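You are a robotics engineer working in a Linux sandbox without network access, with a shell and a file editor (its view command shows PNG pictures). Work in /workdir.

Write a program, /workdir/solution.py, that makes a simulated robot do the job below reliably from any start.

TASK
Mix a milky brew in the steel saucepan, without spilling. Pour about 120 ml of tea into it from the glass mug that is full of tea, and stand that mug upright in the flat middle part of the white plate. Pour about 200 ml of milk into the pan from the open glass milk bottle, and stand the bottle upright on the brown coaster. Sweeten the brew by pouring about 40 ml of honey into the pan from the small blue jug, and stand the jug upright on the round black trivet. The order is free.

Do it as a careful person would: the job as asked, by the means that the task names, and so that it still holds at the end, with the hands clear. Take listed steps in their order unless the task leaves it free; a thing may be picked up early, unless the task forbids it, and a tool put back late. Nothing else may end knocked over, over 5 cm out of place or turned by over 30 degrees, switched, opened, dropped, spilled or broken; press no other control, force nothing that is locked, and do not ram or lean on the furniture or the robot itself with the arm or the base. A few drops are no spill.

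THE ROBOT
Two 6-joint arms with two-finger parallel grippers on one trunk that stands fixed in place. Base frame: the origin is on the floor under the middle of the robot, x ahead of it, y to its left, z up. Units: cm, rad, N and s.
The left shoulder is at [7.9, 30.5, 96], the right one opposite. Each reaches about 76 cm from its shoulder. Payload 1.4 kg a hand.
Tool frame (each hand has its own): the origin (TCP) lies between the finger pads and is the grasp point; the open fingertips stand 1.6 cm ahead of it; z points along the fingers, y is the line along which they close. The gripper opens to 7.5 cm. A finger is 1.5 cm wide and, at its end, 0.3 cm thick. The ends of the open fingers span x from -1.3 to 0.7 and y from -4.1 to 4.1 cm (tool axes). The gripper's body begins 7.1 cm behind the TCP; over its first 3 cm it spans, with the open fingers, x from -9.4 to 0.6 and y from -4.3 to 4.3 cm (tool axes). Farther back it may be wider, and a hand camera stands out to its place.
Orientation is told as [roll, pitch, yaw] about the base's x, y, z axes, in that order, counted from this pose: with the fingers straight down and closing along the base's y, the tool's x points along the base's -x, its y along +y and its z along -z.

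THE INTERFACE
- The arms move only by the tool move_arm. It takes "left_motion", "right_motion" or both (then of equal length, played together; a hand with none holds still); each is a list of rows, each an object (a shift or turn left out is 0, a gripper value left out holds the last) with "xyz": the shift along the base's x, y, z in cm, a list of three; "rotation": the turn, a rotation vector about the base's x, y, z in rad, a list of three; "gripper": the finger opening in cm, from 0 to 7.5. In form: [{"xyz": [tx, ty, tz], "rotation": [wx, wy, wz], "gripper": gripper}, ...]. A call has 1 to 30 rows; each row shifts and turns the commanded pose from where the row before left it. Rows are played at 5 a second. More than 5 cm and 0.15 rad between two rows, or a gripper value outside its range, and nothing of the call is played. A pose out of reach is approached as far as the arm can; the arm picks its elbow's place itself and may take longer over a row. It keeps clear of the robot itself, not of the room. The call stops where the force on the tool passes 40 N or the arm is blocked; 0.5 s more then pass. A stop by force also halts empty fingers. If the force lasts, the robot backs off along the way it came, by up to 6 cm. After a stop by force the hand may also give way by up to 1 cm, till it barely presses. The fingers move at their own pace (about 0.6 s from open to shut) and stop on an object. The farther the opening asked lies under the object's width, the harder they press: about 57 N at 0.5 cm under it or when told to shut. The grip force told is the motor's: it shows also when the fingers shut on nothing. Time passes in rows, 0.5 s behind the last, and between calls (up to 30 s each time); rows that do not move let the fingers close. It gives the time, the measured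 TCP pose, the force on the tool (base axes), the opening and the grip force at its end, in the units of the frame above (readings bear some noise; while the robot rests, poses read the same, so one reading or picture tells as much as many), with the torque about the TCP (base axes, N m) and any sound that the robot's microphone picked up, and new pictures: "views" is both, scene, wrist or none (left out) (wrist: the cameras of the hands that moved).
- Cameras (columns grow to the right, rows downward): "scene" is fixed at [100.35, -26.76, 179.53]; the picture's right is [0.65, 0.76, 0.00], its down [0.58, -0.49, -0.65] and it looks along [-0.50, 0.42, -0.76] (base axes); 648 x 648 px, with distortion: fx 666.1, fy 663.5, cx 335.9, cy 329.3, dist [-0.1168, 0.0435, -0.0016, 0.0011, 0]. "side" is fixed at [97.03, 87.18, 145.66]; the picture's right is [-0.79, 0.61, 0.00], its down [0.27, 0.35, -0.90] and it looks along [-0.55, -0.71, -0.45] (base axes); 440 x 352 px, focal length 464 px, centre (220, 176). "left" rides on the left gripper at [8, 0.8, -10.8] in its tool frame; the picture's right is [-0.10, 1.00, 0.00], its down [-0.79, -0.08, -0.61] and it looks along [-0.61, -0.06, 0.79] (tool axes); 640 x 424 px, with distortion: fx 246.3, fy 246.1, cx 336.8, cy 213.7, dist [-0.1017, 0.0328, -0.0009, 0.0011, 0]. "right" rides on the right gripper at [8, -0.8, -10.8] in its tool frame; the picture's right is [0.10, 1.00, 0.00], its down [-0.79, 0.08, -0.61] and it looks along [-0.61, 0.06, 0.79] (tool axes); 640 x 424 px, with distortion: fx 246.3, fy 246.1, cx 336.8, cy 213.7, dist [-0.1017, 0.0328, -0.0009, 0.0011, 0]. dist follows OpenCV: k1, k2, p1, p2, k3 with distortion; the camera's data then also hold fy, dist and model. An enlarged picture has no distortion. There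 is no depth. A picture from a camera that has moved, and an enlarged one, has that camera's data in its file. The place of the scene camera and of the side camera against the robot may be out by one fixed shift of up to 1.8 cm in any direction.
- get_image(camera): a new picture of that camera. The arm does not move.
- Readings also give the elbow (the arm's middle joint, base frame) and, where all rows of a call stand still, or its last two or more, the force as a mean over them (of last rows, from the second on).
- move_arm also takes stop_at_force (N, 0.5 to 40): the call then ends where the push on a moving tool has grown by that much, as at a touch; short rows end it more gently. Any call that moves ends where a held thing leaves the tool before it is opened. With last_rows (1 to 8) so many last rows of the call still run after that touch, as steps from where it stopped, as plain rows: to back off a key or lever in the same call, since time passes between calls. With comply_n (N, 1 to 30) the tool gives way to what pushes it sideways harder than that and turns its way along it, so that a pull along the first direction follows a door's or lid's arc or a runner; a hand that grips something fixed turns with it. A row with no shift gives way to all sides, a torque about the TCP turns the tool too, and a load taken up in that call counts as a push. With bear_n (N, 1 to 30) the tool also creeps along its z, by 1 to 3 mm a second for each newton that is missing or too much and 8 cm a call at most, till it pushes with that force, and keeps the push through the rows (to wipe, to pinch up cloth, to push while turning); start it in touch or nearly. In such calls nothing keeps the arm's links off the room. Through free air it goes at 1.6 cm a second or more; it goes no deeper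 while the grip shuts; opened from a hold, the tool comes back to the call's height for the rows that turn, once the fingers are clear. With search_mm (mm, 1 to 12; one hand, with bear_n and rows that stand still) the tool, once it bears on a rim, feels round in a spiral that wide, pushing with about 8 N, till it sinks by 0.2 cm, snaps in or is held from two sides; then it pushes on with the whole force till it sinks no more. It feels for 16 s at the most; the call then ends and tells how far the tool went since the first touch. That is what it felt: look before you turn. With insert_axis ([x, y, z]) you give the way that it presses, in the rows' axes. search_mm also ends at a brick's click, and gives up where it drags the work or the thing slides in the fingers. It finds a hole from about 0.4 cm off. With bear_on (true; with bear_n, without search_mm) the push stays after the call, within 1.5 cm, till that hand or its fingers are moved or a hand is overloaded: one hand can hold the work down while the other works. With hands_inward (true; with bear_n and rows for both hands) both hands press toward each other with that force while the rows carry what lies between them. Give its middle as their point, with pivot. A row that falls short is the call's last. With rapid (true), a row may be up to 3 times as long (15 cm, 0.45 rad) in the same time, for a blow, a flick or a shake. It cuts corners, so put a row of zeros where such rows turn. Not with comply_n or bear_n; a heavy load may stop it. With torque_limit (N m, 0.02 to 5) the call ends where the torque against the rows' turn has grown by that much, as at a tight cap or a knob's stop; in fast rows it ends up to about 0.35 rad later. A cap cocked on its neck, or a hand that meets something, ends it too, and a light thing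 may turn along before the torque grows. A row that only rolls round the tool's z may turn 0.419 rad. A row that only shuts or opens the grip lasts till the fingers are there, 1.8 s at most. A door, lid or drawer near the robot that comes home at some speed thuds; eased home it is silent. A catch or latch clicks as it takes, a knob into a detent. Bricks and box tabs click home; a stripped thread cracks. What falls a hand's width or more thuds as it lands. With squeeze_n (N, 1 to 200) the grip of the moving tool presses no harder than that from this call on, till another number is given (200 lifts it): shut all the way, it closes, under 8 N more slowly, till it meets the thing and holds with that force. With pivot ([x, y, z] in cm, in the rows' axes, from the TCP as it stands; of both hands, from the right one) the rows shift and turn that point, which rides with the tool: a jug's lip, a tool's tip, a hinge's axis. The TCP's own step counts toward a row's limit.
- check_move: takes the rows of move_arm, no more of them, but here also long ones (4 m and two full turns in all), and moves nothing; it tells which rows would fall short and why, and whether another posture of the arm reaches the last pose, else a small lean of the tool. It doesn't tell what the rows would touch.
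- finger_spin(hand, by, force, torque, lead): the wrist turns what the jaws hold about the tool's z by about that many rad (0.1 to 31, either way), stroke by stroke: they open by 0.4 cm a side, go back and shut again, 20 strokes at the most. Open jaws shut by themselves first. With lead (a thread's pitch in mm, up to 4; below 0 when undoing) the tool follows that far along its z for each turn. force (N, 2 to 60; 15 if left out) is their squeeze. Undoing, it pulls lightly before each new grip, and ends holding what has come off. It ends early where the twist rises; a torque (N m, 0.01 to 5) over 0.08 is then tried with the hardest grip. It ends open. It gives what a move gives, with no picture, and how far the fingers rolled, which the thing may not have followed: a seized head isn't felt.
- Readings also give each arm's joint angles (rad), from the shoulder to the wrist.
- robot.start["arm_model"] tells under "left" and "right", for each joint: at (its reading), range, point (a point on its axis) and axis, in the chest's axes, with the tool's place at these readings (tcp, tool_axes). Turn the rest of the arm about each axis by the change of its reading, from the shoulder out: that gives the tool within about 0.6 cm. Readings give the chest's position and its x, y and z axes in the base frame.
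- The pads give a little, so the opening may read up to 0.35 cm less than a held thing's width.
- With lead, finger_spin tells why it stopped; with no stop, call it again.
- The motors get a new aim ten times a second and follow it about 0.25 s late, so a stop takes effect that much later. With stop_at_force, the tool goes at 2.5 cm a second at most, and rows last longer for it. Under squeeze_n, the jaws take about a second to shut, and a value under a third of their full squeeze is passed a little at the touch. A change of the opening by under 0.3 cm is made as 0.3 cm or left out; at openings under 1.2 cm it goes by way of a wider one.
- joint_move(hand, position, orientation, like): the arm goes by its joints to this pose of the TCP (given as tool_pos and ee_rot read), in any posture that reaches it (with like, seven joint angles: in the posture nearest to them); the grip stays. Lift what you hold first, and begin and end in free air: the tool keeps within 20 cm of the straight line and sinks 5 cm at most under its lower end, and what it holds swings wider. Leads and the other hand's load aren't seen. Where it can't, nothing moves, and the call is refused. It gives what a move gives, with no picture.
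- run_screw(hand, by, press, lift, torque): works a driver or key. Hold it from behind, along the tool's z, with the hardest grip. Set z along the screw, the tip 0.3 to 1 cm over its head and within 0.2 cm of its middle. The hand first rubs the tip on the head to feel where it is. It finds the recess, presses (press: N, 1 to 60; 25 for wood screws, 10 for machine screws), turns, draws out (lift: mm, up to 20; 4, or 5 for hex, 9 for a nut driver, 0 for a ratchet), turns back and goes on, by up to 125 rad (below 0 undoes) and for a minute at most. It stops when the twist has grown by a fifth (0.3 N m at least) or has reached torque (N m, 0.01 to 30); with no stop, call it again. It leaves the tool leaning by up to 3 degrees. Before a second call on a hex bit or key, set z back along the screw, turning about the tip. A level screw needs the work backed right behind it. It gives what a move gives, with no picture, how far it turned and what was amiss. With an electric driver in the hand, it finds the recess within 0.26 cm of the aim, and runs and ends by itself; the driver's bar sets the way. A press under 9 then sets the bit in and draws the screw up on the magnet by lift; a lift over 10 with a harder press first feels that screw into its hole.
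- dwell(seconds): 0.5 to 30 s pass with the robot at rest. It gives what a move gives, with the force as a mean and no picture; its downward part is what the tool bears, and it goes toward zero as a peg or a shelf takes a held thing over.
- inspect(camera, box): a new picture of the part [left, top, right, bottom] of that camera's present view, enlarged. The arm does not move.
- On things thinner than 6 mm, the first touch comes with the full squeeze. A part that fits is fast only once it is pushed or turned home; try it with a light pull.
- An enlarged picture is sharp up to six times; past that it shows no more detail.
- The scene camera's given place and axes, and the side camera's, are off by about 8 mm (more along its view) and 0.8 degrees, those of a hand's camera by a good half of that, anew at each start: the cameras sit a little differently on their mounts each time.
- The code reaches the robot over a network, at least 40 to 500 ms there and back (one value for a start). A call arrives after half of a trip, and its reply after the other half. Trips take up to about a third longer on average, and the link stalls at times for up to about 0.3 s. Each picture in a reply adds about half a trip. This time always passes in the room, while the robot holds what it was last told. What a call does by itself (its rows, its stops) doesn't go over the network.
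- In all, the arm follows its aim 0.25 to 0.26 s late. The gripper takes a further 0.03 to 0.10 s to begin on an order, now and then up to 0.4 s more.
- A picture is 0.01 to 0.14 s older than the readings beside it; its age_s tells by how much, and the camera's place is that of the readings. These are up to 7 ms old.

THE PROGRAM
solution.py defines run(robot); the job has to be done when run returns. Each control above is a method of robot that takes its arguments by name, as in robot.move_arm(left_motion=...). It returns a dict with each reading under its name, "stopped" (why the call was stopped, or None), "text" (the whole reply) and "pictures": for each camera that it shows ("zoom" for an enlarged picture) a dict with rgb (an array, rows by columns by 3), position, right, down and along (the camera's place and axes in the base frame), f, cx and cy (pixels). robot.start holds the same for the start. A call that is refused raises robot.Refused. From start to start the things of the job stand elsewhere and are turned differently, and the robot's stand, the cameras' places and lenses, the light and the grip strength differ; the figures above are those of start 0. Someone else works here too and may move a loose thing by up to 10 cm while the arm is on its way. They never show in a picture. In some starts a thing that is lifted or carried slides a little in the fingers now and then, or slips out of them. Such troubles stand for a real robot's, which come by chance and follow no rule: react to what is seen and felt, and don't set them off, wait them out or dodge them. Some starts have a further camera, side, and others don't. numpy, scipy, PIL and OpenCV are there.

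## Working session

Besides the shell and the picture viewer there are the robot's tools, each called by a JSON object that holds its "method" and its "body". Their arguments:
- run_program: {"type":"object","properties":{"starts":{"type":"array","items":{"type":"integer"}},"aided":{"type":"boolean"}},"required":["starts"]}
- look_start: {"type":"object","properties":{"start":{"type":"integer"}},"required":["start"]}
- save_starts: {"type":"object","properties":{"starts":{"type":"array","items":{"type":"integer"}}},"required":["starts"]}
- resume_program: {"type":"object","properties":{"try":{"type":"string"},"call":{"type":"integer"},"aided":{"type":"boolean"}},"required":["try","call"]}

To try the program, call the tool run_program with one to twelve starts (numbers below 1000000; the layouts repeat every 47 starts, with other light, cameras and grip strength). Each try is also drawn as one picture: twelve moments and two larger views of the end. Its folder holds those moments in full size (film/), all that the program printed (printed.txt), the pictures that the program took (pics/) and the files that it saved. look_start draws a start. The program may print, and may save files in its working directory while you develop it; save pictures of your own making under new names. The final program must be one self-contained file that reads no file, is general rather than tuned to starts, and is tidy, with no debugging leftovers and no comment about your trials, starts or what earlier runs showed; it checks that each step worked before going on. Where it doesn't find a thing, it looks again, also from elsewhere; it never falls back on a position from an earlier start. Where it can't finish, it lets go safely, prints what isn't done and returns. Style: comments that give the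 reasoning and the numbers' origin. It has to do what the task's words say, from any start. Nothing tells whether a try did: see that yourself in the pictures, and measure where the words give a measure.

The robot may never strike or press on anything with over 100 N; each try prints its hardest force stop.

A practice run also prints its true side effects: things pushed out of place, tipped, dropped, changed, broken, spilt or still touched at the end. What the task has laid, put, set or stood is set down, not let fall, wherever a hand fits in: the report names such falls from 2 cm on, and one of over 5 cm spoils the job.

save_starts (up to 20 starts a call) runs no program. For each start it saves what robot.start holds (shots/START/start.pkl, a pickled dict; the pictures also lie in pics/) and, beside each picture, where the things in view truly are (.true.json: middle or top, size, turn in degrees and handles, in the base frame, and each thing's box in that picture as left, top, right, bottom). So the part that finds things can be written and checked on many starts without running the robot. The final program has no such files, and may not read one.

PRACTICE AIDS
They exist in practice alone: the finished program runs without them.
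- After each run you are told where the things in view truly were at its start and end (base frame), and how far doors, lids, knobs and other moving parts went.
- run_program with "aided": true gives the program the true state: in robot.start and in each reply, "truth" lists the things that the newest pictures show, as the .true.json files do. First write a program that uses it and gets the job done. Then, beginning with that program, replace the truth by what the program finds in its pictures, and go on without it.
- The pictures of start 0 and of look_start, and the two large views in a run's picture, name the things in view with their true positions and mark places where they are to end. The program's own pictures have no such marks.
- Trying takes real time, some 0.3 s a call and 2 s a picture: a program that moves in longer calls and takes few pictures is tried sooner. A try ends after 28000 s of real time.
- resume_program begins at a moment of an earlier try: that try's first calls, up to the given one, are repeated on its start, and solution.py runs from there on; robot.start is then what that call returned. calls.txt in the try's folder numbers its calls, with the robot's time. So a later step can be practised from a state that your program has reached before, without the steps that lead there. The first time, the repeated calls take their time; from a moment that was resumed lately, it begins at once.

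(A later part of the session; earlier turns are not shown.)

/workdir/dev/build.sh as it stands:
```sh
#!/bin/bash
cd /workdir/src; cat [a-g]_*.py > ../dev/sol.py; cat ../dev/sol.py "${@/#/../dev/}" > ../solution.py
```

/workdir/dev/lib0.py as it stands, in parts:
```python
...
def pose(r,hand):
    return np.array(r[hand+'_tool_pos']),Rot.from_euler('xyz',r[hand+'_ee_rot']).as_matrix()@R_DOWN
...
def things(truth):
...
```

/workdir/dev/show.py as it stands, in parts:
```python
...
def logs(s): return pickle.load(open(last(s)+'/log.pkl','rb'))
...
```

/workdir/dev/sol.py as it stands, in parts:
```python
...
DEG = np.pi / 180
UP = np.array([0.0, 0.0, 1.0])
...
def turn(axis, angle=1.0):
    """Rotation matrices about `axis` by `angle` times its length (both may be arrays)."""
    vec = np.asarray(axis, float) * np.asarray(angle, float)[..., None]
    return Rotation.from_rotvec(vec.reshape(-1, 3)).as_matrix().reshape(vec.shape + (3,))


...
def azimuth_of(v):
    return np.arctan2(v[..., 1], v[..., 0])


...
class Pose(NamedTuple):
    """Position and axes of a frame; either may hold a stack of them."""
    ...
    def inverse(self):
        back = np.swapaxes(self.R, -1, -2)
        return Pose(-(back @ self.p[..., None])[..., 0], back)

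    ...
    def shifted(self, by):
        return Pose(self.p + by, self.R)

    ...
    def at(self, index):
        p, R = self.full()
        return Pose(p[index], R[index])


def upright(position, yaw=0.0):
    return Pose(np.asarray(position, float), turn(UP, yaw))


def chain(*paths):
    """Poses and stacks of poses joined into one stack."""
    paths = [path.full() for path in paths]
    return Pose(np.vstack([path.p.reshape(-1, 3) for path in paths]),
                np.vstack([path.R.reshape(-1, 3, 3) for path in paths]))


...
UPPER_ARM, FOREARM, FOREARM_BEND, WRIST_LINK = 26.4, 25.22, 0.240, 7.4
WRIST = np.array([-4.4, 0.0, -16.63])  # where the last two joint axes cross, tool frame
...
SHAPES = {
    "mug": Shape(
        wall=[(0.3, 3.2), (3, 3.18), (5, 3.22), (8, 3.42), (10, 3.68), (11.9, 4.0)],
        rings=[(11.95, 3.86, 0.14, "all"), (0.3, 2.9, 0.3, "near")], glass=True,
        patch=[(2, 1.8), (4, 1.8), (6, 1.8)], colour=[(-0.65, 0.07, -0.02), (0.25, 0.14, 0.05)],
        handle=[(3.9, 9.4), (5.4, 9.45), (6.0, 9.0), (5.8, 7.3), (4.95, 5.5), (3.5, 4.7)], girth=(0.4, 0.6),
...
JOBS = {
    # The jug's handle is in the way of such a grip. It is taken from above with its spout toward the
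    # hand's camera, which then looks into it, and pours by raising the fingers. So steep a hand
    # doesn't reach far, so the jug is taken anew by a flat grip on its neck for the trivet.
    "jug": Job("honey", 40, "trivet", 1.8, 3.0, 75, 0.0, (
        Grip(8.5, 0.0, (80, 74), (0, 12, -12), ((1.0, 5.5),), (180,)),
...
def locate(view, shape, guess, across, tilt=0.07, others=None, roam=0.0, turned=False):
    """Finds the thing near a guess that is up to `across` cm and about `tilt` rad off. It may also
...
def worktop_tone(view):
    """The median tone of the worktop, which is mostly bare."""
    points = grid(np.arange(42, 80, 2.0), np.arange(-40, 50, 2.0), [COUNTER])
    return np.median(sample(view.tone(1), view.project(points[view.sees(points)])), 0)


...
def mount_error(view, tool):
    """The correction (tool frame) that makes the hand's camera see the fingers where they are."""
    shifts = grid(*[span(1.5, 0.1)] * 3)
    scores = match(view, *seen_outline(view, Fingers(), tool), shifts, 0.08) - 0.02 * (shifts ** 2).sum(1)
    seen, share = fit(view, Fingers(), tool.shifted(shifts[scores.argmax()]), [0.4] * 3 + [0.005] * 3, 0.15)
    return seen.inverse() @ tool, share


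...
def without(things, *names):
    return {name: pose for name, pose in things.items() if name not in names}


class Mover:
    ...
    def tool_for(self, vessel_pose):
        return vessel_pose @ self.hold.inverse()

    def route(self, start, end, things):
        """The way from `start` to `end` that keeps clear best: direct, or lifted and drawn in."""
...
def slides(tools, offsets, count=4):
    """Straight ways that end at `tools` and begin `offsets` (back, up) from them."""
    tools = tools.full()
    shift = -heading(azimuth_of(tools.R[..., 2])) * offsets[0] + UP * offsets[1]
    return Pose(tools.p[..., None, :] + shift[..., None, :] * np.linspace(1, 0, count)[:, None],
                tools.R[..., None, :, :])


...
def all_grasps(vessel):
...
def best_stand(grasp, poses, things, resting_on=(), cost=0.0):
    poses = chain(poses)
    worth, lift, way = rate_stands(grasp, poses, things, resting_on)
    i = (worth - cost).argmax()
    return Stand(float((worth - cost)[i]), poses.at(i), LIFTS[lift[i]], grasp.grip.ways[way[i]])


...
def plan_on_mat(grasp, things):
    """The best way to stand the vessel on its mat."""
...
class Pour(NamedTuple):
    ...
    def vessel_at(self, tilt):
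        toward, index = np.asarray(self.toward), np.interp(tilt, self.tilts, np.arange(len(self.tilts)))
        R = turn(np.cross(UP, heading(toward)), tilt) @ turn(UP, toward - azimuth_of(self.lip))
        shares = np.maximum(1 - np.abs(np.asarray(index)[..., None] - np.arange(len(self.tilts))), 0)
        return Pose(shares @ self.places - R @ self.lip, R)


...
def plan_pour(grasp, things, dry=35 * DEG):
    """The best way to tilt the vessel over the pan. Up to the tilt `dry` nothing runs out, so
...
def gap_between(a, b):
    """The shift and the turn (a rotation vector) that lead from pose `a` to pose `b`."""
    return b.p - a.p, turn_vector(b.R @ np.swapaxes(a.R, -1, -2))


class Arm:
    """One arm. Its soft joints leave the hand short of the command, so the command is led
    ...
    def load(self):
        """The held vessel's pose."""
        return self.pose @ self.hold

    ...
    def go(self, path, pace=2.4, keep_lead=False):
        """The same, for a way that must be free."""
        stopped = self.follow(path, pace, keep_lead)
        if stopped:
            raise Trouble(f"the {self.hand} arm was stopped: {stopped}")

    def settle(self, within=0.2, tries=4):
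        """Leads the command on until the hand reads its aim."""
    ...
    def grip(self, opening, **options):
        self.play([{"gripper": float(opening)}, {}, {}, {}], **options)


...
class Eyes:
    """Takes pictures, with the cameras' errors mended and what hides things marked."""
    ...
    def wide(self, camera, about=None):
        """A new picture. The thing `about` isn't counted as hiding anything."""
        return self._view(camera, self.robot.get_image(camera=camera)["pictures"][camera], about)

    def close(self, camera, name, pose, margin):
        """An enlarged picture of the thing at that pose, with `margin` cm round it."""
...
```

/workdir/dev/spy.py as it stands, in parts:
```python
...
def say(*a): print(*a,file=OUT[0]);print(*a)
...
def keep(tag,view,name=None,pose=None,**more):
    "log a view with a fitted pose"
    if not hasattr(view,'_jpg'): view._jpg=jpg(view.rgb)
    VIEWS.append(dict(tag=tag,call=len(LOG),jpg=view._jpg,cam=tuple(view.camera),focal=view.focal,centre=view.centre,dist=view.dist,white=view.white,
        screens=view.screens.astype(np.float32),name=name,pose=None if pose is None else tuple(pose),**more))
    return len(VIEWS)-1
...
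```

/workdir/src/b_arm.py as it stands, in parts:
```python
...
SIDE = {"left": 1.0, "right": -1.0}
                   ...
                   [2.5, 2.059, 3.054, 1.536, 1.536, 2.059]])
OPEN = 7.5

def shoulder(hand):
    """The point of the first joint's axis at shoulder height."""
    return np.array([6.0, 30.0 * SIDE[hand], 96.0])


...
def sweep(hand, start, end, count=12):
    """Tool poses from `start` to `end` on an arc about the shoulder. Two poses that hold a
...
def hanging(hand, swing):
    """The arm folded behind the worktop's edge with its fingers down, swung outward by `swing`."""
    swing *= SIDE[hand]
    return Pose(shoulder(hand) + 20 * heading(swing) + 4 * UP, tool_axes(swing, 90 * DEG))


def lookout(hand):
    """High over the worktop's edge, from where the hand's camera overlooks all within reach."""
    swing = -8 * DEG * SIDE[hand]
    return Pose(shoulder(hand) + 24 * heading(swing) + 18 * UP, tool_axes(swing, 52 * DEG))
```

```bash
cd /workdir/dev; export OMP_NUM_THREADS=1 OPENBLAS_NUM_THREADS=1; cat > ../src/g_cook.py <<'E'
# ---------------------------------------------------------------- the job

SQUEEZE = 45.0


class Cook:
    def __init__(self, robot):
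        self.robot, self.things = robot, {}
        self.arms = {hand: Arm(robot, hand) for hand in SIDE}
        self.eyes = Eyes(robot, self.arms, self.things)

    def fold(self, arm):
        """Takes the arm from its first pose to behind the worktop's edge. The fingers may stand
        close to the things, so they first go straight back at their own height."""
        out = hanging(arm.hand, SIDE[arm.hand] * azimuth_of(arm.pose.p - shoulder(arm.hand))).p
        arm.go(chain(Pose(np.r_[out[:2], arm.pose.p[2]], arm.pose.R), Pose(out, arm.pose.R)))
        arm.go(sweep(arm.hand, arm.aim, hanging(arm.hand, PARKED)))

    def calibrate(self, arm):
        view = self.eyes.wide(arm.hand)
        self.eyes.whites[arm.hand] = worktop_tone(view)
        view.screens = view.screens[:0]
        self.eyes.mends[arm.hand], share = mount_error(view, arm.pose)

    def travel(self, arm, end):
        legs, room = arm.mover().route(arm.aim, end, without(self.things, arm.vessel))
        print("travel room", round(float(room), 1))  # DEV
        for leg in legs:
            arm.go(leg, 2.4 if arm.vessel is None else 1.6)

    def park(self, arm):
        self.travel(arm, lookout(arm.hand))
        arm.go(sweep(arm.hand, arm.aim, hanging(arm.hand, PARKED)))

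    def take(self, grasp):
        arm, name, shape = self.arms[grasp.hand], grasp.vessel, SHAPES[grasp.vessel]
        stand = best_stand(grasp, self.things[name], self.things, [JOBS[name].mat])
        seen, mover = stand.pose, grasp.mover()
        offset = slides(mover.tool_for(seen), stand.way).at(0).p - mover.tool_for(seen).p
        self.travel(arm, mover.tool_for(seen).shifted(offset))
        arm.settle(0.4)
        for across, share in [(2.5, 0.8), (0.8, 0.4), (0.5, 0.0), (0.4, 0.0)]:
            view = self.eyes.wide(arm.hand, name)
            found, sure = locate(view, shape, seen, across, 0.07 if across > 1 else 0.03)
            keep("take", view, name, found)  # DEV
            seen = found @ upright(np.zeros(3), azimuth_of(found.R.T @ stand.pose.R[:, 0]))
            print("seen", seen.p - stand.pose.p, seen.R[:2, 2] / DEG, round(sure, 2))  # DEV
            arm.go(mover.tool_for(seen).shifted(share * offset), 1.0, keep_lead=True)
            arm.settle()
        arm.grip(0, squeeze_n=SQUEEZE)
        arm.vessel, arm.hold = name, grasp.hold
        self.see_hold(arm)
        arm.go(slides(arm.aim, stand.lift).at(slice(None, None, -1)), 0.8)
        self.see_hold(arm)
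        del self.things[name]

    def see_hold(self, arm):
        view = self.eyes.wide(arm.hand, arm.vessel)
        found, sure = locate(view, SHAPES[arm.vessel], arm.load(), 0.8, 0.05)
        keep("hold", view, arm.vessel, found)  # DEV
        found = found @ upright(np.zeros(3), azimuth_of(found.R.T @ arm.load().R[:, 0]))
        print("hold", np.array(gap_between(arm.load(), found)) * [[1], [1 / DEG]], round(sure, 2))  # DEV
        arm.hold = arm.pose.inverse() @ found

    def put(self, arm, stand):
        name = arm.vessel
        way = slides(arm.mover().tool_for(stand.pose), stand.lift)
        self.travel(arm, way.at(0))
        arm.settle(0.3)
        arm.go(way.shifted(0.8 * UP), 0.8, keep_lead=True)
        arm.settle(0.3)
        arm.go(arm.aim.shifted(-1.6 * UP), 0.3, keep_lead=True)
        self.things[name] = upright(arm.load().p, azimuth_of(arm.load().R[:, 0]))
        arm.vessel = None
        arm.grip(OPEN)
        arm.go(slides(way.at(-1), stand.way).at(slice(None, None, -1)), 1.0)
E
sed -i 's/^OPEN = 7.5/OPEN = 7.5\nPARKED = 75 * DEG  # an idle arm swings this far outward, where it hides nothing/' ../src/b_arm.py
cat > p3.py <<'E'
def prep(robot):
    C=Cook(robot);C.things.update(robot.truth)
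    for a in C.arms.values(): C.fold(a)
    robot.get_image(camera='scene');C.things.update(robot.truth);return C
def direct(C,v,pours=True,hand=None):
    G=[g for g in all_grasps(v) if hand in(None,g.hand)];t=np.array([best_stand(g,C.things[v],C.things).worth for g in G]);o=np.argsort(-t)[:10]
    return max([G[i] for i in o],key=lambda g:min(best_stand(g,C.things[v],C.things).worth,plan_pour(g,C.things).worth if pours else 9,plan_on_mat(g,C.things).worth))
def shots(C,a,tag,cams):
    for c in cams:
        if c in C.eyes.first:
            if c==a.hand: keep(tag,C.eyes.wide(c,a.vessel),a.vessel,a.load())
            else: keep(tag,C.eyes.close(c,a.vessel,a.load().shifted(-3*UP),7),a.vessel,a.load())
def main(robot):
    C=prep(robot)
    for v,tilts in [('bottle',range(66,86,3)),('mug',range(38,70,4))]:
        g=direct(C,v);a=C.arms[g.hand]
        C.travel(a,lookout(a.hand));a.settle();C.calibrate(a)
        C.take(g);g=g._replace(hold=a.hold);P=plan_pour(g,C.things);m=a.mover();say(v,g.hand,P.worth,P.toward/DEG)
        C.travel(a,m.tool_for(P.vessel_at(0)));a.settle(.3);shots(C,a,'before',[a.hand,'scene']);last=0
        for t in tilts:
            a.go(m.tool_for(P.vessel_at(np.linspace(last,t,6)*DEG)),1.2,keep_lead=last>0);last=t
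            print('tilt',t,np.degrees(np.arccos(a.load().R[2,2])))
            shots(C,a,f'tilt{t}',[a.hand,'scene'])
        a.go(m.tool_for(P.vessel_at(np.linspace(last,0,12)*DEG)),2);a.settle(.3);shots(C,a,'after',[a.hand,'scene'])
        C.see_hold(a);C.put(a,plan_on_mat(g._replace(hold=a.hold),C.things));C.park(a)
E
./build.sh spy.py p3.py
```

```text
(no output)
```

{"method": "run_program", "body": {"starts": [0], "aided": true}}

```text
start 0: the program ran to its end; ended at 225 s after 129 calls; force stops 0; side effects: spilled 21 ml or g; saucepan was pushed out of place; something was spilt; picture: runs/011_start0/film.png
truly, at the start (base frame, cm): glass mug middle [51.1, 5.9, 96.1], turned -135.0 degrees; steel saucepan middle [57.0, 16.0, 96.2], turned -90.0 degrees; white plate top [44.9, -16.2, 90.8], turned -97.0 degrees; glass milk bottle middle [61.6, 47.4, 99.4], turned 92.0 degrees; coaster top [46.0, 52.7, 90.6], turned -179.0 degrees; milk jug middle [40.3, 22.8, 95.0], turned 63.0 degrees; trivet top [70.0, 2.0, 91.8], turned -90.0 degrees; teaspoon middle [45.0, -40.0, 90.7], turned 0.0 degrees; white plate middle [44.9, -16.2, 91.0], turned -97.0 degrees; coaster middle [46.0, 52.7, 90.3], turned -179.0 degrees; tea cupboard drawer middle [59.2, -37.5, 77.9], slid to 0.0 (shut 0.0, open 47.5); top drawer unit drawer middle [59.1, 25.0, 77.9], slid to 0.0 (shut 0.0, open 47.5); tea strainer middle [66.5, -25.0, 92.4], turned 82.0 degrees; second drawer unit drawer middle [59.1, 25.0, 63.5], slid to 0.0 (shut 0.0, open 47.5); ginger slice middle [69.8, -49.2, 91.7], turned -90.0 degrees; ginger slice middle [68.2, -53.7, 91.7], turned -43.0 degrees
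truly, at the end (base frame, cm): glass mug middle [43.6, -16.7, 96.9], turned 148.0 degrees; steel saucepan middle [58.1, 10.0, 96.2], turned -76.0 degrees; white plate top [44.9, -16.2, 90.8], turned -97.0 degrees; glass milk bottle middle [44.7, 52.1, 100.0], turned 100.0 degrees; coaster top [48.1, 54.0, 90.6], turned -179.0 degrees; milk jug middle [40.3, 22.8, 95.0], turned 63.0 degrees; trivet top [70.0, 2.0, 91.8], turned -90.0 degrees; teaspoon middle [45.0, -40.0, 90.7], turned 0.0 degrees; coaster middle [48.1, 54.0, 90.3], turned -179.0 degrees
truly, parts that move: tea cupboard drawer slides from 0 (shut) to 475 (open) mm: 0 at the start, 0 to 0 on the way, 0 at the end; top drawer unit drawer slides from 0 (shut) to 475 (open) mm: 0 at the start, 0 to 0 on the way, 0 at the end; second drawer unit drawer slides from 0 (shut) to 475 (open) mm: 0 at the start, 0 to 0 on the way, 0 at the end; cooktop plus key slides from 0 (shut) to 2 (open) mm: -0 at the start, -0 to -0 on the way, -0 at the end; cooktop minus key slides from 0 (shut) to 2 (open) mm: -0 at the start, -0 to -0 on the way, -0 at the end; cooktop power key slides from 0 (shut) to 2 (open) mm: -0 at the start, -0 to -0 on the way, -0 at the end
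bottle left 1.9425326844578423 -90.0
mug left 2.039740353267252 -70.0
```

```bash
cd /workdir/dev; cut -c1-170 ../runs/011_start0/out.txt | head -150
```

```text
   #1 t=2.7 left n=10 [24.94 36.4  99.85] F [-0.5  0.  -2.7] w 7.5 0.0 
   #2 t=6.1 left n=13 [11.22 49.11 99.94] F [-0.3 -2.8 -2.1] w 7.5 0.1 
   #3 t=8.9 right n=10 [ 26.02 -29.97  99.75] F [-2.4  0.2 -2.6] w 7.5 0.1 
   #4 t=12.5 right n=14 [ 11.25 -49.2  100.03] F [ 0.5  2.6 -2.1] w 7.5 0.0 
travel room 2.0
   #6 t=20.4 left n=18 [ 29.75  26.76 113.67] F [-0.7  2.  -3.3] w 7.5 0.0 
   #7 t=22.0 left n=4 [ 29.77  26.6  113.95] F [-0.4  1.  -1.9] w 7.5 0.1 
travel room 3.0
   #9 t=27.0 left n=17 [ 53.24  43.76 104.42] F [-0.7 -0.3  3.3] w 7.5 0.0 
   #10 t=28.6 left n=4 [ 53.27  44.03 104.19] F [-0.4 -0.9  1.4] w 7.5 0.1 
seen [ 0.64  0.47 -0.91] [ 0.09 -1.71] 0.76
   #12 t=31.2 left n=6 [ 55.34  44.89 101.87] F [-4.  -0.2 -0.8] w 7.5 0.0 
   #13 t=32.8 left n=4 [ 55.61  44.99 102.37] F [-2.7  0.5 -0.7] w 7.5 0.1 
seen [ 0.72  0.4  -0.63] [-0.37 -1.92] 0.75
   #15 t=35.5 left n=7 [ 58.89  46.09 101.46] F [-5.3 -2.2 -0.6] w 7.5 0.1 
seen [ 0.53  0.65 -1.81] [-0.01 -1.67] 0.67
   #17 t=38.5 left n=8 [61.99 47.7  98.99] F [-5.  -2.5 -0.9] w 7.5 0.1 
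seen [ 0.44  0.59 -1.63] [-0.24 -1.14] 0.72
   #19 t=40.7 left n=4 [62.06 47.8  99.26] F [-0.2 -0.4  0. ] w 7.5 0.1 
   #20 t=42.5 left n=4 [62.13 47.74 99.25] F [-2.9 -2.1 -0.3] w 6.89 45.3 
hold [[-0.22  0.05  0.03]
 [-0.67  0.04 -0.  ]] 0.72
   #22 t=45.6 left n=9 [61.4  47.44 99.48] F [ 0.3 -0.8 -4.6] w 6.89 43.7 
hold [[ 0.54  0.29  0.05]
 [ 1.77 -1.47 -0.09]] 0.72
bottle left 1.9425326844578423 -90.0
travel room 2.3
   #24 t=49.0 left n=9 [ 60.22  47.02 104.55] F [-6.8 -2.3 -9.8] w 6.86 42.8 
   #25 t=52.9 left n=16 [ 55.9   30.54 108.04] F [11.2  4.6 -1.6] w 6.8 39.6 
   #26 t=54.5 left n=4 [ 55.89  30.54 108.01] F [ 6.4  3.9 -4.9] w 6.8 40.2 
   #29 t=60.2 left n=20 [ 56.14  34.23 104.26] F [ 0.8  0.  -5. ] w 6.8 39.7 
tilt 66 64.17598769447137
   #32 t=62.7 left n=4 [ 56.12  34.44 103.57] F [-0.2  0.1 -4.1] w 6.8 39.5 
tilt 69 67.11568237439838
   #35 t=65.2 left n=4 [ 56.21  34.59 103.18] F [ 0.5  0.4 -4.3] w 6.8 39.5 
tilt 72 70.38527405267405
   #38 t=67.7 left n=4 [ 56.4   34.66 102.88] F [ 0.8  0.2 -3.3] w 6.8 39.6 
tilt 75 73.3019105983989
   #41 t=70.2 left n=4 [ 56.29  34.66 102.44] F [-0.2  0.5 -4.4] w 6.8 39.3 
tilt 78 76.4146156643593
   #44 t=72.7 left n=4 [ 56.48  34.65 102.44] F [ 0.3  0.4 -3.2] w 6.8 39.6 
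tilt 81 79.41646505414968
   #47 t=75.3 left n=4 [ 56.59  34.63 102.94] F [-1.   0.8 -2.8] w 6.8 39.3 
tilt 84 82.51531185661412
   #50 t=80.2 left n=16 [ 55.29  27.98 108.93] F [ 1.2 -2.2 -3.9] w 6.8 39.1 
hold [[ 0.49  0.16 -0.15]
 [ 0.76 -1.01 -0.15]] 0.77
travel room 3.0
   #54 t=83.3 left n=4 [ 55.28  28.   108.9 ] F [ 0.4 -0.1 -4.5] w 6.8 39.6 
   #55 t=88.3 left n=21 [ 44.24  51.44 103.96] F [ 5.1  2.  -4. ] w 6.8 38.8 
   #56 t=90.4 left n=6 [ 43.98  51.37 100.43] F [ 3.3  1.7 -4.5] w 6.8 39.2 
   #57 t=93.2 left n=10 [ 45.02  51.95 100.17] F [2.5 1.3 1.9] w 6.78 38.8 
   #58 t=95.0 left n=5 [ 45.07  52.04 100.25] F [ 3.4  1.1 -1.5] w 6.78 39.5 
   #59 t=97.6 left n=9 [ 45.43  52.32 100.19] F [-0.4 -0.1 -0.2] w 6.78 38.1 
   #60 t=99.4 left n=4 [ 45.94  52.59 101.07] F [ 1.2 -0.7 -1.6] w 7.5 0.1 
   #61 t=103.1 left n=14 [ 38.19  48.13 105.92] F [2.8 0.3 1.2] w 7.5 0.1 
travel room 3.0
   #62 t=106.7 left n=14 [ 29.93  26.6  115.18] F [-1.9  0.9 -5.3] w 7.5 0.1 
   #63 t=111.1 left n=18 [ 11.39  49.46 101.59] F [-0.4 -2.4 -0.7] w 7.5 0.0 
travel room 2.0
   #64 t=116.9 left n=18 [ 29.65  26.71 115.12] F [ 1.1  0.6 -1.5] w 7.5 0.2 
   #65 t=118.6 left n=4 [ 29.82  26.61 114.5 ] F [ 1.8 -0.9  3.3] w 7.5 0.1 
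   #66 t=120.2 left n=4 [ 29.75  26.65 114.09] F [2.3 0.6 2. ] w 7.5 0.1 
travel room 2.1
   #68 t=122.7 left n=4 [ 29.75  26.66 114.09] F [ 0.3 -0.9 -0.3] w 7.5 0.1 
   #69 t=126.8 left n=17 [ 43.81   2.97 106.21] F [-0.6  3.7 -1.1] w 7.5 0.1 
   #70 t=129.1 left n=7 [43.78  2.86 98.18] F [ 0.3 -1.8  0.8] w 7.5 0.0 
seen [ 0.57  0.48 -1.04] [ 2.16 -0.83] 0.71
   #72 t=131.8 left n=6 [45.83  4.05 97.14] F [-2.6  3.4  0.5] w 7.5 0.0 
   #73 t=133.4 left n=4 [46.08  4.05 96.57] F [-3.2  4.3 -0.4] w 7.5 0.0 
seen [ 0.15  0.42 -1.14] [ 3.16 -0.52] 0.71
   #75 t=136.2 left n=7 [49.02  5.44 95.8 ] F [-0.9 -1.6  1.3] w 7.5 0.1 
seen [ 0.16  0.39 -1.04] [ 3.25 -0.59] 0.82
   #77 t=139.0 left n=7 [51.95  6.86 94.93] F [-4.6  3.4 -1. ] w 7.5 0.0 
seen [-0.04  0.34 -0.86] [ 3.52 -0.96] 0.78
   #79 t=141.1 left n=4 [51.96  6.71 95.12] F [-4.8  3.8 -2.3] w 7.5 0.1 
   #80 t=142.9 left n=4 [52.01  6.69 95.1 ] F [-1.7  1.1 -0.5] w 7.06 44.0 
hold [[-0.12  0.12 -0.08]
 [-0.75  1.27  0.07]] 0.78
   #82 t=146.4 left n=11 [47.71  5.25 95.51] F [-0.5  0.2 -6.6] w 7.06 43.3 
hold [[ 0.    0.02  0.03]
 [ 0.01 -0.12 -0.01]] 0.67
mug left 2.039740353267252 -70.0
travel room 1.1
   #84 t=150.4 left n=12 [ 47.89   4.89 109.55] F [-4.9  6.4 -7.9] w 7.06 43.4 
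   #85 t=155.3 left n=20 [ 53.5   29.65 107.08] F [ 5.4 -1.1 -2.7] w 6.92 44.9 
   #86 t=157.3 left n=6 [ 53.92  29.73 104.07] F [ 6.   0.  -1.1] w 6.92 44.6 
   #87 t=159.3 left n=6 [ 53.94  29.85 104.16] F [ 2.6  0.  -4.6] w 6.92 45.2 
   #90 t=163.8 left n=14 [ 52.49  32.4  105.81] F [-5.4  1.2 -7.4] w 6.92 44.6 
tilt 38 39.371340703009885
   #93 t=166.3 left n=4 [ 52.48  32.62 105.77] F [-0.1  0.9 -4.9] w 6.92 45.5 
tilt 42 43.23954415878281
   #96 t=168.8 left n=4 [ 52.47  32.69 105.75] F [-6.7  2.9 -7.8] w 6.92 44.9 
tilt 46 47.17373121722354
   #99 t=171.3 left n=4 [ 52.44  32.66 105.76] F [-3.1  2.1 -5.2] w 6.92 44.8 
tilt 50 50.88870504909246
   #102 t=173.8 left n=4 [ 52.65  32.67 105.81] F [ 0.2  0.8 -4. ] w 6.92 44.9 
tilt 54 54.75789012157177
   #105 t=176.4 left n=4 [ 52.71  32.72 105.68] F [ 1.9  0.6 -1.8] w 6.92 45.3 
tilt 58 58.55546377595599
   #108 t=178.9 left n=4 [ 52.88  32.72 105.73] F [-0.6  0.2 -2. ] w 6.92 45.1 
tilt 62 62.02648053725061
   #111 t=181.3 left n=4 [ 53.02  32.74 105.55] F [-2.4  0.9 -3.3] w 6.92 45.0 
tilt 66 66.06802006490616
   #114 t=185.6 left n=13 [ 53.6   29.78 104.65] F [ 3.2  0.6 -2.3] w 6.92 44.6 
hold [[ 0.33  0.25  0.77]
 [ 1.39 -6.77 -0.18]] 0.61
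travel room 2.7
   #118 t=189.3 left n=7 [ 53.53  29.78 111.37] F [-3.8 -0.2 -7.3] w 6.92 44.7 
   #119 t=193.7 left n=18 [ 51.56   8.02 111.63] F [-4.9  2.8 -7.2] w 6.92 44.5 
   #120 t=198.1 left n=18 [ 40.19 -10.86 111.71] F [-4.1  5.5 -8.9] w 6.92 44.4 
   #121 t=201.4 left n=12 [ 43.72 -15.17  99.16] F [ 0.5 -1.1 -1.3] w 6.92 44.2 
   #122 t=203.2 left n=5 [ 44.38 -16.14  99.16] F [-1.7  1.9 -2.4] w 6.92 44.1 
   #123 t=206.0 left n=10 [ 44.32 -16.19  96.56] F [ 0.   0.2 -0.6] w 6.92 44.6 
   #124 t=207.6 left n=4 [ 44.47 -16.19  96.56] F [ 0.4 -0.6 -0.4] w 6.92 44.9 
   #125 t=210.2 left n=9 [ 44.75 -16.6   96.32] F [ 0.1 -0.7 -0.4] w 6.92 44.5 
   #126 t=212.0 left n=4 [ 45.11 -17.    96.93] F [ 0.3 -0.9  0.1] w 7.5 0.0 
   #127 t=215.6 left n=14 [39.32 -9.84 99.12] F [ 3.6 -6.   0.4] w 7.5 0.0 
travel room 2.6
   #128 t=220.6 left n=21 [ 29.94  26.6  115.21] F [ 0.3 -1.9 -3.8] w 7.5 0.1 
   #129 t=225.0 left n=18 [ 11.42  49.29 101.62] F [ 1.4 -1.8  0.5] w 7.5 0.0 
```

View /workdir/runs/011_start0/film.png

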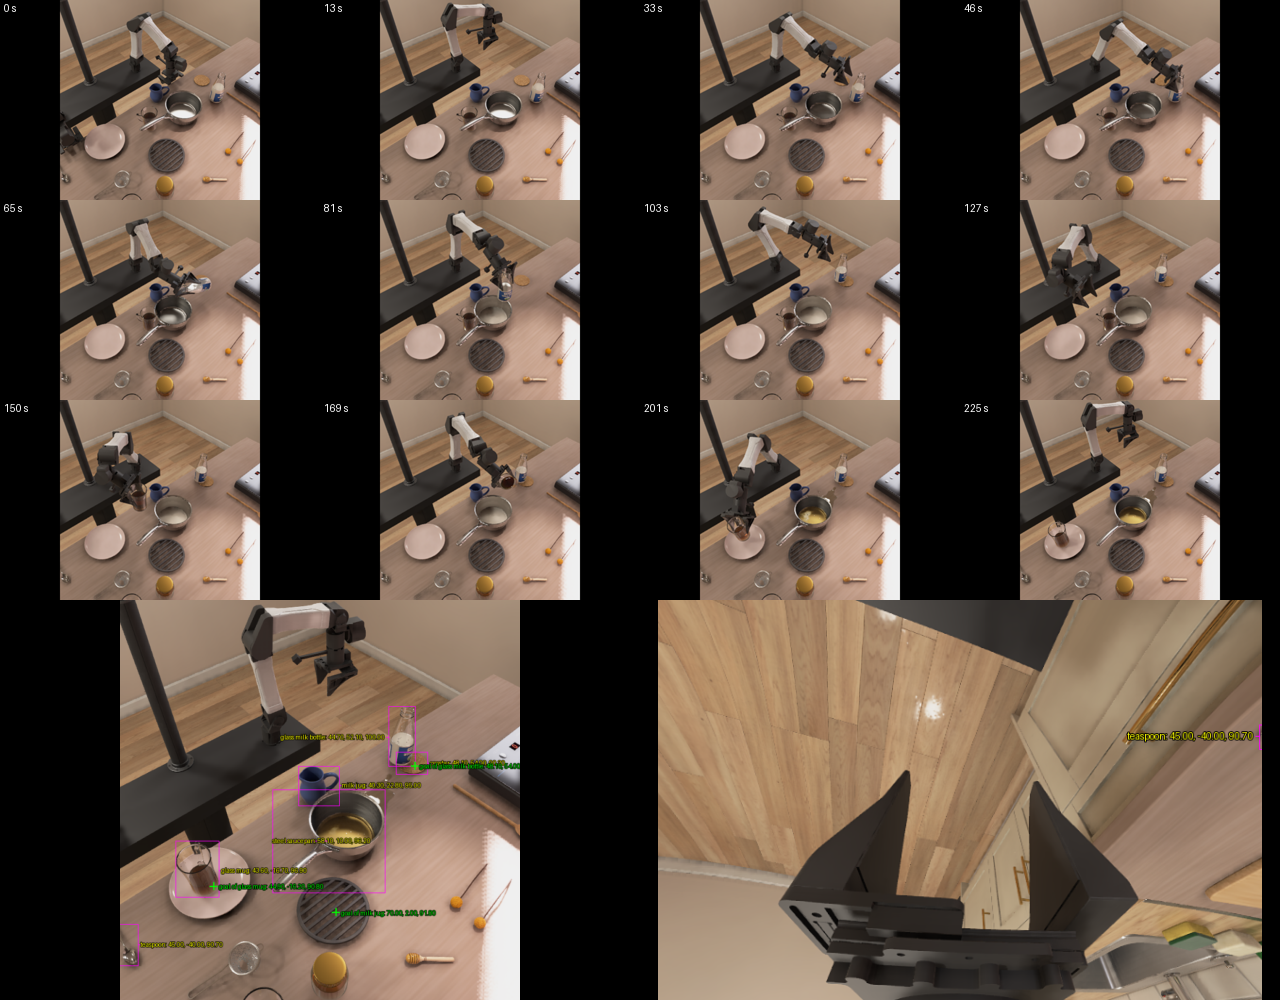

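```bash
cd /workdir/dev; export OMP_NUM_THREADS=1 OPENBLAS_NUM_THREADS=1; cat > t10.py <<'E'
from show import *
def ik(hand,tool):
    p,R=tool;wrist=p+R@WRIST-shoulder(hand);swing=azimuth_of(wrist);M=turn(UP,-swing)@R
    pitch=np.arctan2(M[0,2],M[2,2])%(2*np.pi);radius=np.hypot(*wrist[:2])
    x,z=radius-2-WRIST_LINK*np.sin(pitch),wrist[2]-WRIST_LINK*np.cos(pitch);sp=np.hypot(x,z)
    bend=np.arccos(np.clip((sp**2-UPPER_ARM**2-FOREARM**2)/(2*UPPER_ARM*FOREARM),-1,1))
    lift=np.arctan2(x,z)-np.arctan2(FOREARM*np.sin(bend),UPPER_ARM+FOREARM*np.cos(bend));el=bend+FOREARM_BEND
    return np.array([swing,lift,el,pitch-lift-el,np.arcsin(-M[1,2]),np.arctan2(M[1,0],M[1,1])])
def rd(r,h): return Pose(np.array(r[h+'_tool_pos'],float),Rotation.from_euler('xyz',r[h+'_ee_rot']).as_matrix()@np.diag([-1.,1,-1]))
def track(s,h,start):
    L,V=logs(s);st=pickle.load(open(f'/workdir/shots/{start}/start.pkl','rb'));c=rd(st,h);out=[]
    for i,(k,kw,r) in enumerate(L):
        if k!='move_arm' or h+'_motion' not in kw: continue
        c0=c
        for row in kw[h+'_motion']: c=Pose(c.p+row.get('xyz',0),turn(np.array(row.get('rotation',[0,0,0.])))@c.R)
        out.append((i+1,c0,c,rd(r,h),r))
    return out
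if __name__=='__main__':
  for i,c0,c,m,r in track(sys.argv[1],sys.argv[2],int(sys.argv[1])):
    h=sys.argv[2]
    if eval(sys.argv[3]): print(i,'dp',m.p-c.p,'dq',(ik(h,m)-ik(h,c))/DEG,'dir',''.join('+-0'[2 if abs(d)<.002 else int(d<0)] for d in ik(h,c)-ik(h,c0)),'F',r[h+'_contact_force'],r[h+'_torque'])
E
python3 t10.py 0 left "i<64 or 80<i<95"
```

```text
1 dp [-0.03  0.06 -0.15] dq [ 0.09  0.46  0.04  0.07 -0.1   0.14] dir ---+0- F [-0.5, 0.0, -2.7] [0.0, -0.03, 0.0]
2 dp [ 0.04 -0.21 -0.06] dq [-0.44 -0.16  0.33  0.12 -0.17  0.08] dir ++-0+- F [-0.3, -2.8, -2.1] [0.03, 0.02, -0.04]
6 dp [-0.02  0.1  -0.33] dq [0.4  0.33 0.27 0.27 0.29 0.16] dir ----00 F [-0.7, 2.0, -3.3] [-0.02, 0.0, -0.06]
7 dp [-0.01  0.02 -0.31] dq [ 0.1   0.12  0.49 -0.01  0.1   0.09] dir ------ F [-0.4, 1.0, -1.9] [-0.02, -0.01, -0.02]
9 dp [-0.02 -0.27  0.36] dq [-0.33 -0.4  -0.24  0.46 -0.07  0.09] dir +++--- F [-0.7, -0.3, 3.3] [-0.06, 0.13, -0.07]
10 dp [ 0.   -0.21  0.62] dq [-0.24 -0.62 -0.26  0.25  0.05  0.18] dir +++-00 F [-0.4, -0.9, 1.4] [-0.01, 0.04, 0.02]
12 dp [-0.26 -0.17 -0.19] dq [-0.03 -0.37  0.39  0.56  0.24 -0.07] dir -+---+ F [-4.0, -0.2, -0.8] [-0.09, 0.06, -0.01]
13 dp [-0.18 -0.04 -0.02] dq [ 0.04 -0.32  0.22  0.35  0.06 -0.17] dir -0---+ F [-2.7, 0.5, -0.7] [-0.04, 0.03, 0.0]
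15 dp [-0.23 -0.18 -0.01] dq [-0.12 -0.4   0.01  1.03 -0.07 -0.26] dir ++--++ F [-5.3, -2.2, -0.6] [-0.02, 0.03, 0.05]
17 dp [-0.35 -0.22 -0.1 ] dq [-0.22 -0.63  0.75  0.4  -0.43 -0.21] dir ++--++ F [-5.0, -2.5, -0.9] [-0.05, 0.05, 0.01]
19 dp [-0.14 -0.16 -0.01] dq [-0.31 -0.29  0.31  0.19 -0.69  0.06] dir +-+++- F [-0.2, -0.4, 0.0] [0.0, 0.01, -0.01]
20 dp [-0.07 -0.22 -0.02] dq [-0.24 -0.21  0.21  0.19 -0.17  0.11] dir 000000 F [-2.9, -2.1, -0.3] [0.13, -0.02, 0.03]
22 dp [-0.59 -0.34 -3.79] dq [-0.12  2.15  1.29  1.9   0.05 -0.37] dir 0--++0 F [0.3, -0.8, -4.6] [0.01, -0.21, 0.07]
24 dp [-1.77 -0.76 -6.72] dq [-0.19  2.14  3.12  6.62  0.05 -0.46] dir 0+-+00 F [-6.8, -2.3, -9.8] [0.01, -0.15, 0.04]
25 dp [-1.01  2.44 -6.11] dq [ 1.51  3.73  1.16  6.46 -3.27  1.71] dir --+++- F [11.2, 4.6, -1.6] [0.2, -0.06, -0.07]
26 dp [-1.02  2.44 -6.14] dq [ 1.52  3.78  1.08  6.59 -3.21  1.75] dir 000000 F [6.4, 3.9, -4.9] [0.21, -0.06, -0.04]
29 dp [-0.77 -0.46 -5.47] dq [ 0.08  1.77  1.31  8.1   2.31 -3.28] dir -0+--+ F [0.8, 0.0, -5.0] [-0.24, 0.03, -0.05]
32 dp [-0.79 -0.35 -5.66] dq [ 0.25  1.67  1.72  7.99  2.55 -3.31] dir -++--+ F [-0.2, 0.1, -4.1] [-0.25, 0.01, 0.01]
35 dp [-0.7  -0.27 -5.66] dq [ 0.26  1.77  1.76  7.76  2.34 -3.09] dir -++--+ F [0.5, 0.4, -4.3] [-0.27, 0.06, -0.02]
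38 dp [-0.51 -0.25 -5.57] dq [ 0.29  1.93  1.45  7.8   2.3  -3.19] dir -++--+ F [0.8, 0.2, -3.3] [-0.27, 0.1, -0.04]
41 dp [-0.62 -0.28 -5.63] dq [ 0.18  1.6   1.64  8.47  2.16 -3.23] dir -++--+ F [-0.2, 0.5, -4.4] [-0.27, 0.05, -0.06]
44 dp [-0.43 -0.3  -5.27] dq [ 0.07  1.64  1.33  8.03  1.74 -3.25] dir -++--+ F [0.3, 0.4, -3.2] [-0.27, 0.13, -0.04]
47 dp [-0.32 -0.3  -4.54] dq [-0.01  1.26  1.35  6.87  1.44 -2.97] dir -++--+ F [-1.0, 0.8, -2.8] [-0.33, 0.16, -0.02]
50 dp [-1.62 -0.12 -5.22] dq [-0.24  1.83  2.06  6.41  0.05  0.31] dir +--++- F [1.2, -2.2, -3.9] [0.01, -0.01, 0.03]
54 dp [-1.63 -0.1  -5.25] dq [-0.21  1.79  2.17  6.33  0.08  0.33] dir 000000 F [0.4, -0.1, -4.5] [0.02, 0.04, -0.01]
55 dp [-1.46 -0.96 -5.49] dq [-0.26  2.76  1.78  6.39 -0.33 -0.02] dir +-+-++ F [5.1, 2.0, -4.0] [-0.02, 0.0, 0.03]
56 dp [-1.72 -1.03 -5.02] dq [-0.16  2.26  1.78  6.09 -0.29 -0.03] dir 0++-00 F [3.3, 1.7, -4.5] [0.01, -0.02, 0.03]
57 dp [-0.68 -0.45 -2.08] dq [-0.12  1.06  0.3   3.09 -0.12  0.1 ] dir 0++-00 F [2.5, 1.3, 1.9] [-0.07, 0.29, 0.02]
58 dp [-1.18 -0.71 -3.58] dq [-0.17  1.51  0.95  4.87 -0.25  0.27] dir 0---00 F [3.4, 1.1, -1.5] [-0.01, 0.19, 0.0]
59 dp [-0.82 -0.43 -2.04] dq [-0.12  0.62  0.43  3.47 -0.35  0.27] dir 0++-00 F [-0.4, -0.1, -0.2] [-0.01, 0.21, 0.0]
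60 dp [-0.31 -0.16 -1.16] dq [-0.13  0.54  0.53  0.92 -0.35  0.12] dir 000000 F [1.2, -0.7, -1.6] [-0.03, 0.16, 0.0]
61 dp [0.33 0.15 0.07] dq [-0.25  0.52  0.01 -1.12 -0.49 -0.14] dir 0-++0+ F [2.8, 0.3, 1.2] [0.05, -0.07, 0.06]
62 dp [ 0.16 -0.06 -0.32] dq [-0.11 -0.54  1.47 -1.31 -0.06 -0.07] dir -+-+-+ F [-1.9, 0.9, -5.3] [-0.07, -0.08, 0.01]
63 dp [0.21 0.14 0.09] dq [-0.34 -0.17 -0.17 -0.35  0.11 -0.23] dir ++++00 F [-0.4, -2.4, -0.7] [0.04, -0.01, 0.04]
82 dp [-0.53  0.24 -3.14] dq [0.23 2.47 1.41 0.53 1.84 0.28] dir ---+-- F [-0.5, 0.2, -6.6] [0.03, -0.1, 0.02]
84 dp [-0.35 -0.12 -2.1 ] dq [0.14 0.48 2.52 0.57 2.1  0.3 ] dir 0+-+00 F [-4.9, 6.4, -7.9] [0.0, -0.04, 0.01]
85 dp [-1.11 -0.29 -4.57] dq [-0.67  2.55  0.93  5.5  -1.02 -0.37] dir +-+-++ F [5.4, -1.1, -2.7] [-0.02, 0.09, 0.06]
86 dp [-0.69 -0.21 -2.85] dq [-0.54  1.77  0.39  3.32 -0.94 -0.4 ] dir 0-+-00 F [6.0, 0.0, -1.1] [-0.04, 0.12, 0.04]
87 dp [-1.22 -0.25 -5.04] dq [-0.46  2.52  1.49  5.21 -0.5  -0.1 ] dir +---++ F [2.6, 0.0, -4.6] [0.03, 0.04, 0.05]
90 dp [-1.12 -0.29 -3.25] dq [ 0.18  0.95  2.08  3.24  2.   -0.9 ] dir -+-+-+ F [-5.4, 1.2, -7.4] [-0.08, -0.04, -0.03]
93 dp [-1.08 -0.21 -3.2 ] dq [ 0.24  0.93  2.08  3.14  1.95 -1.03] dir -+-+-+ F [-0.1, 0.9, -4.9] [-0.08, 0.04, 0.02]
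```

```bash
cd /workdir/dev; export OMP_NUM_THREADS=1 OPENBLAS_NUM_THREADS=1; python3 show.py 0 "(before|tilt|after).*bottle" 6 320 x
```

```text
(no output)
```

View /workdir/viz/m.png

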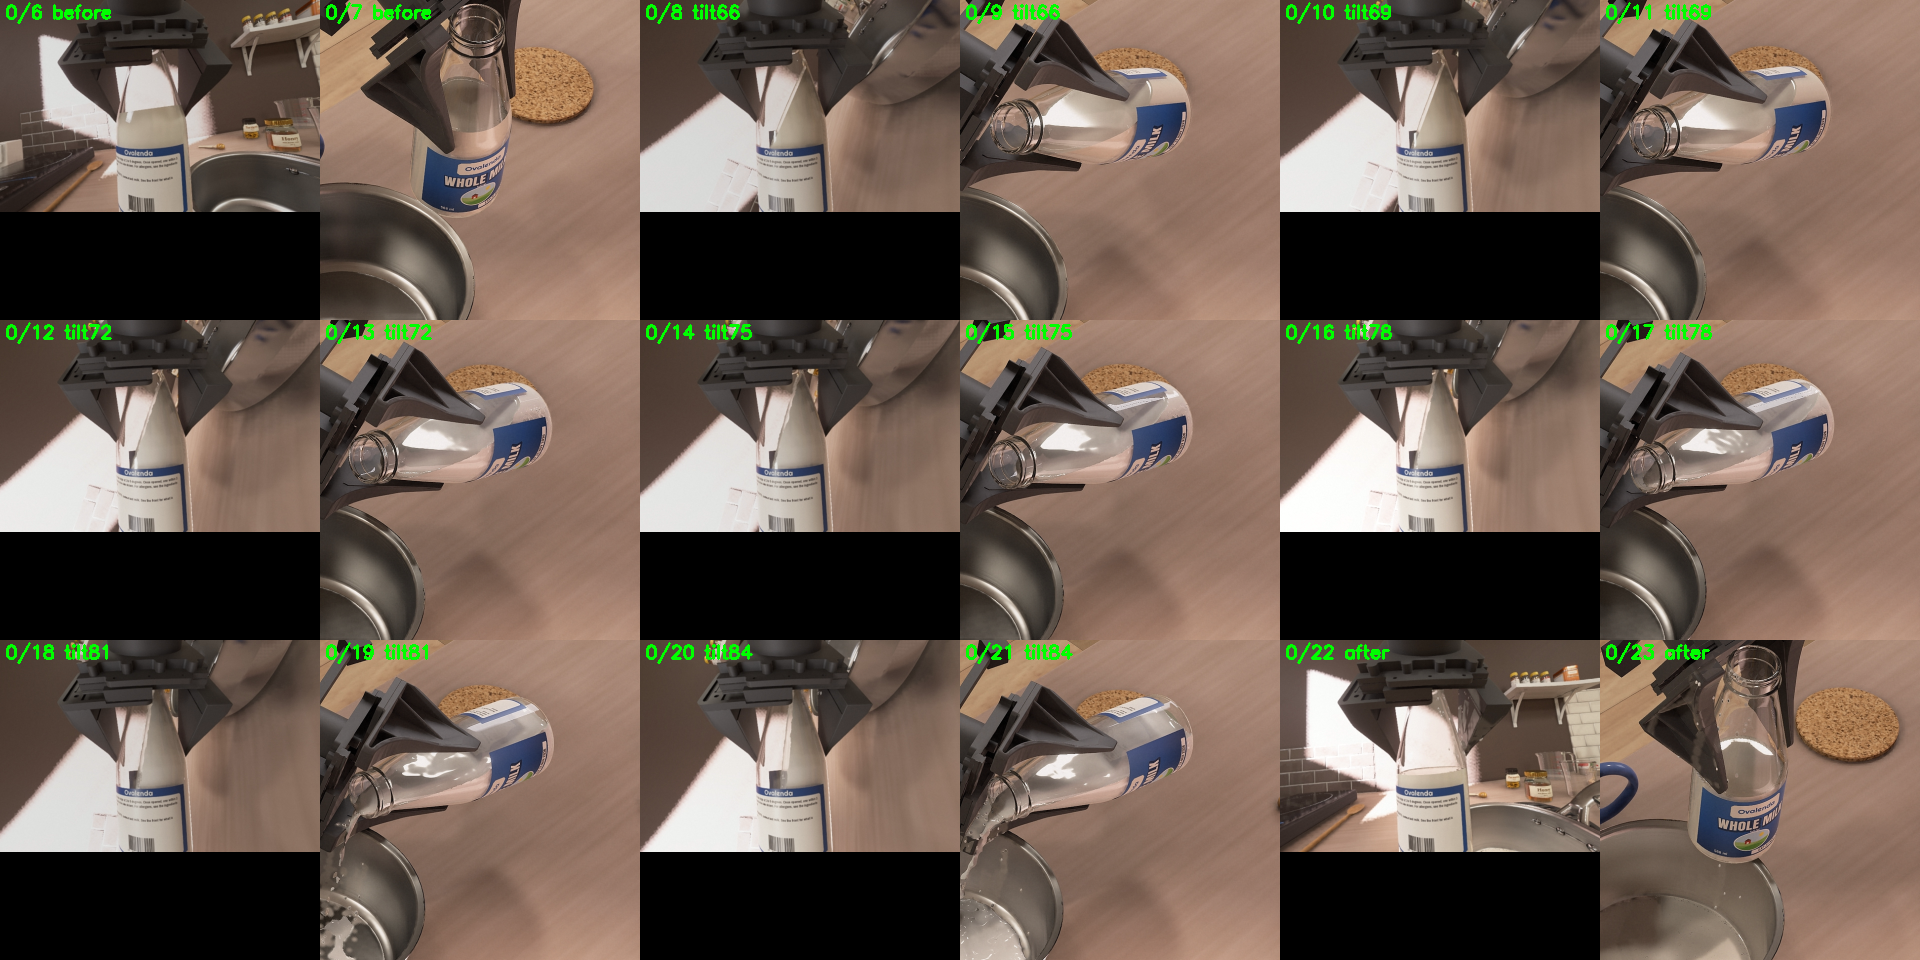

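```bash
cd /workdir/dev; export OMP_NUM_THREADS=1 OPENBLAS_NUM_THREADS=1; python3 show.py 0 "[21,23,30,31,36,37,40,41,44,45,46,47,48,49,50]" 5 400 x
```

```text
(no output)
```

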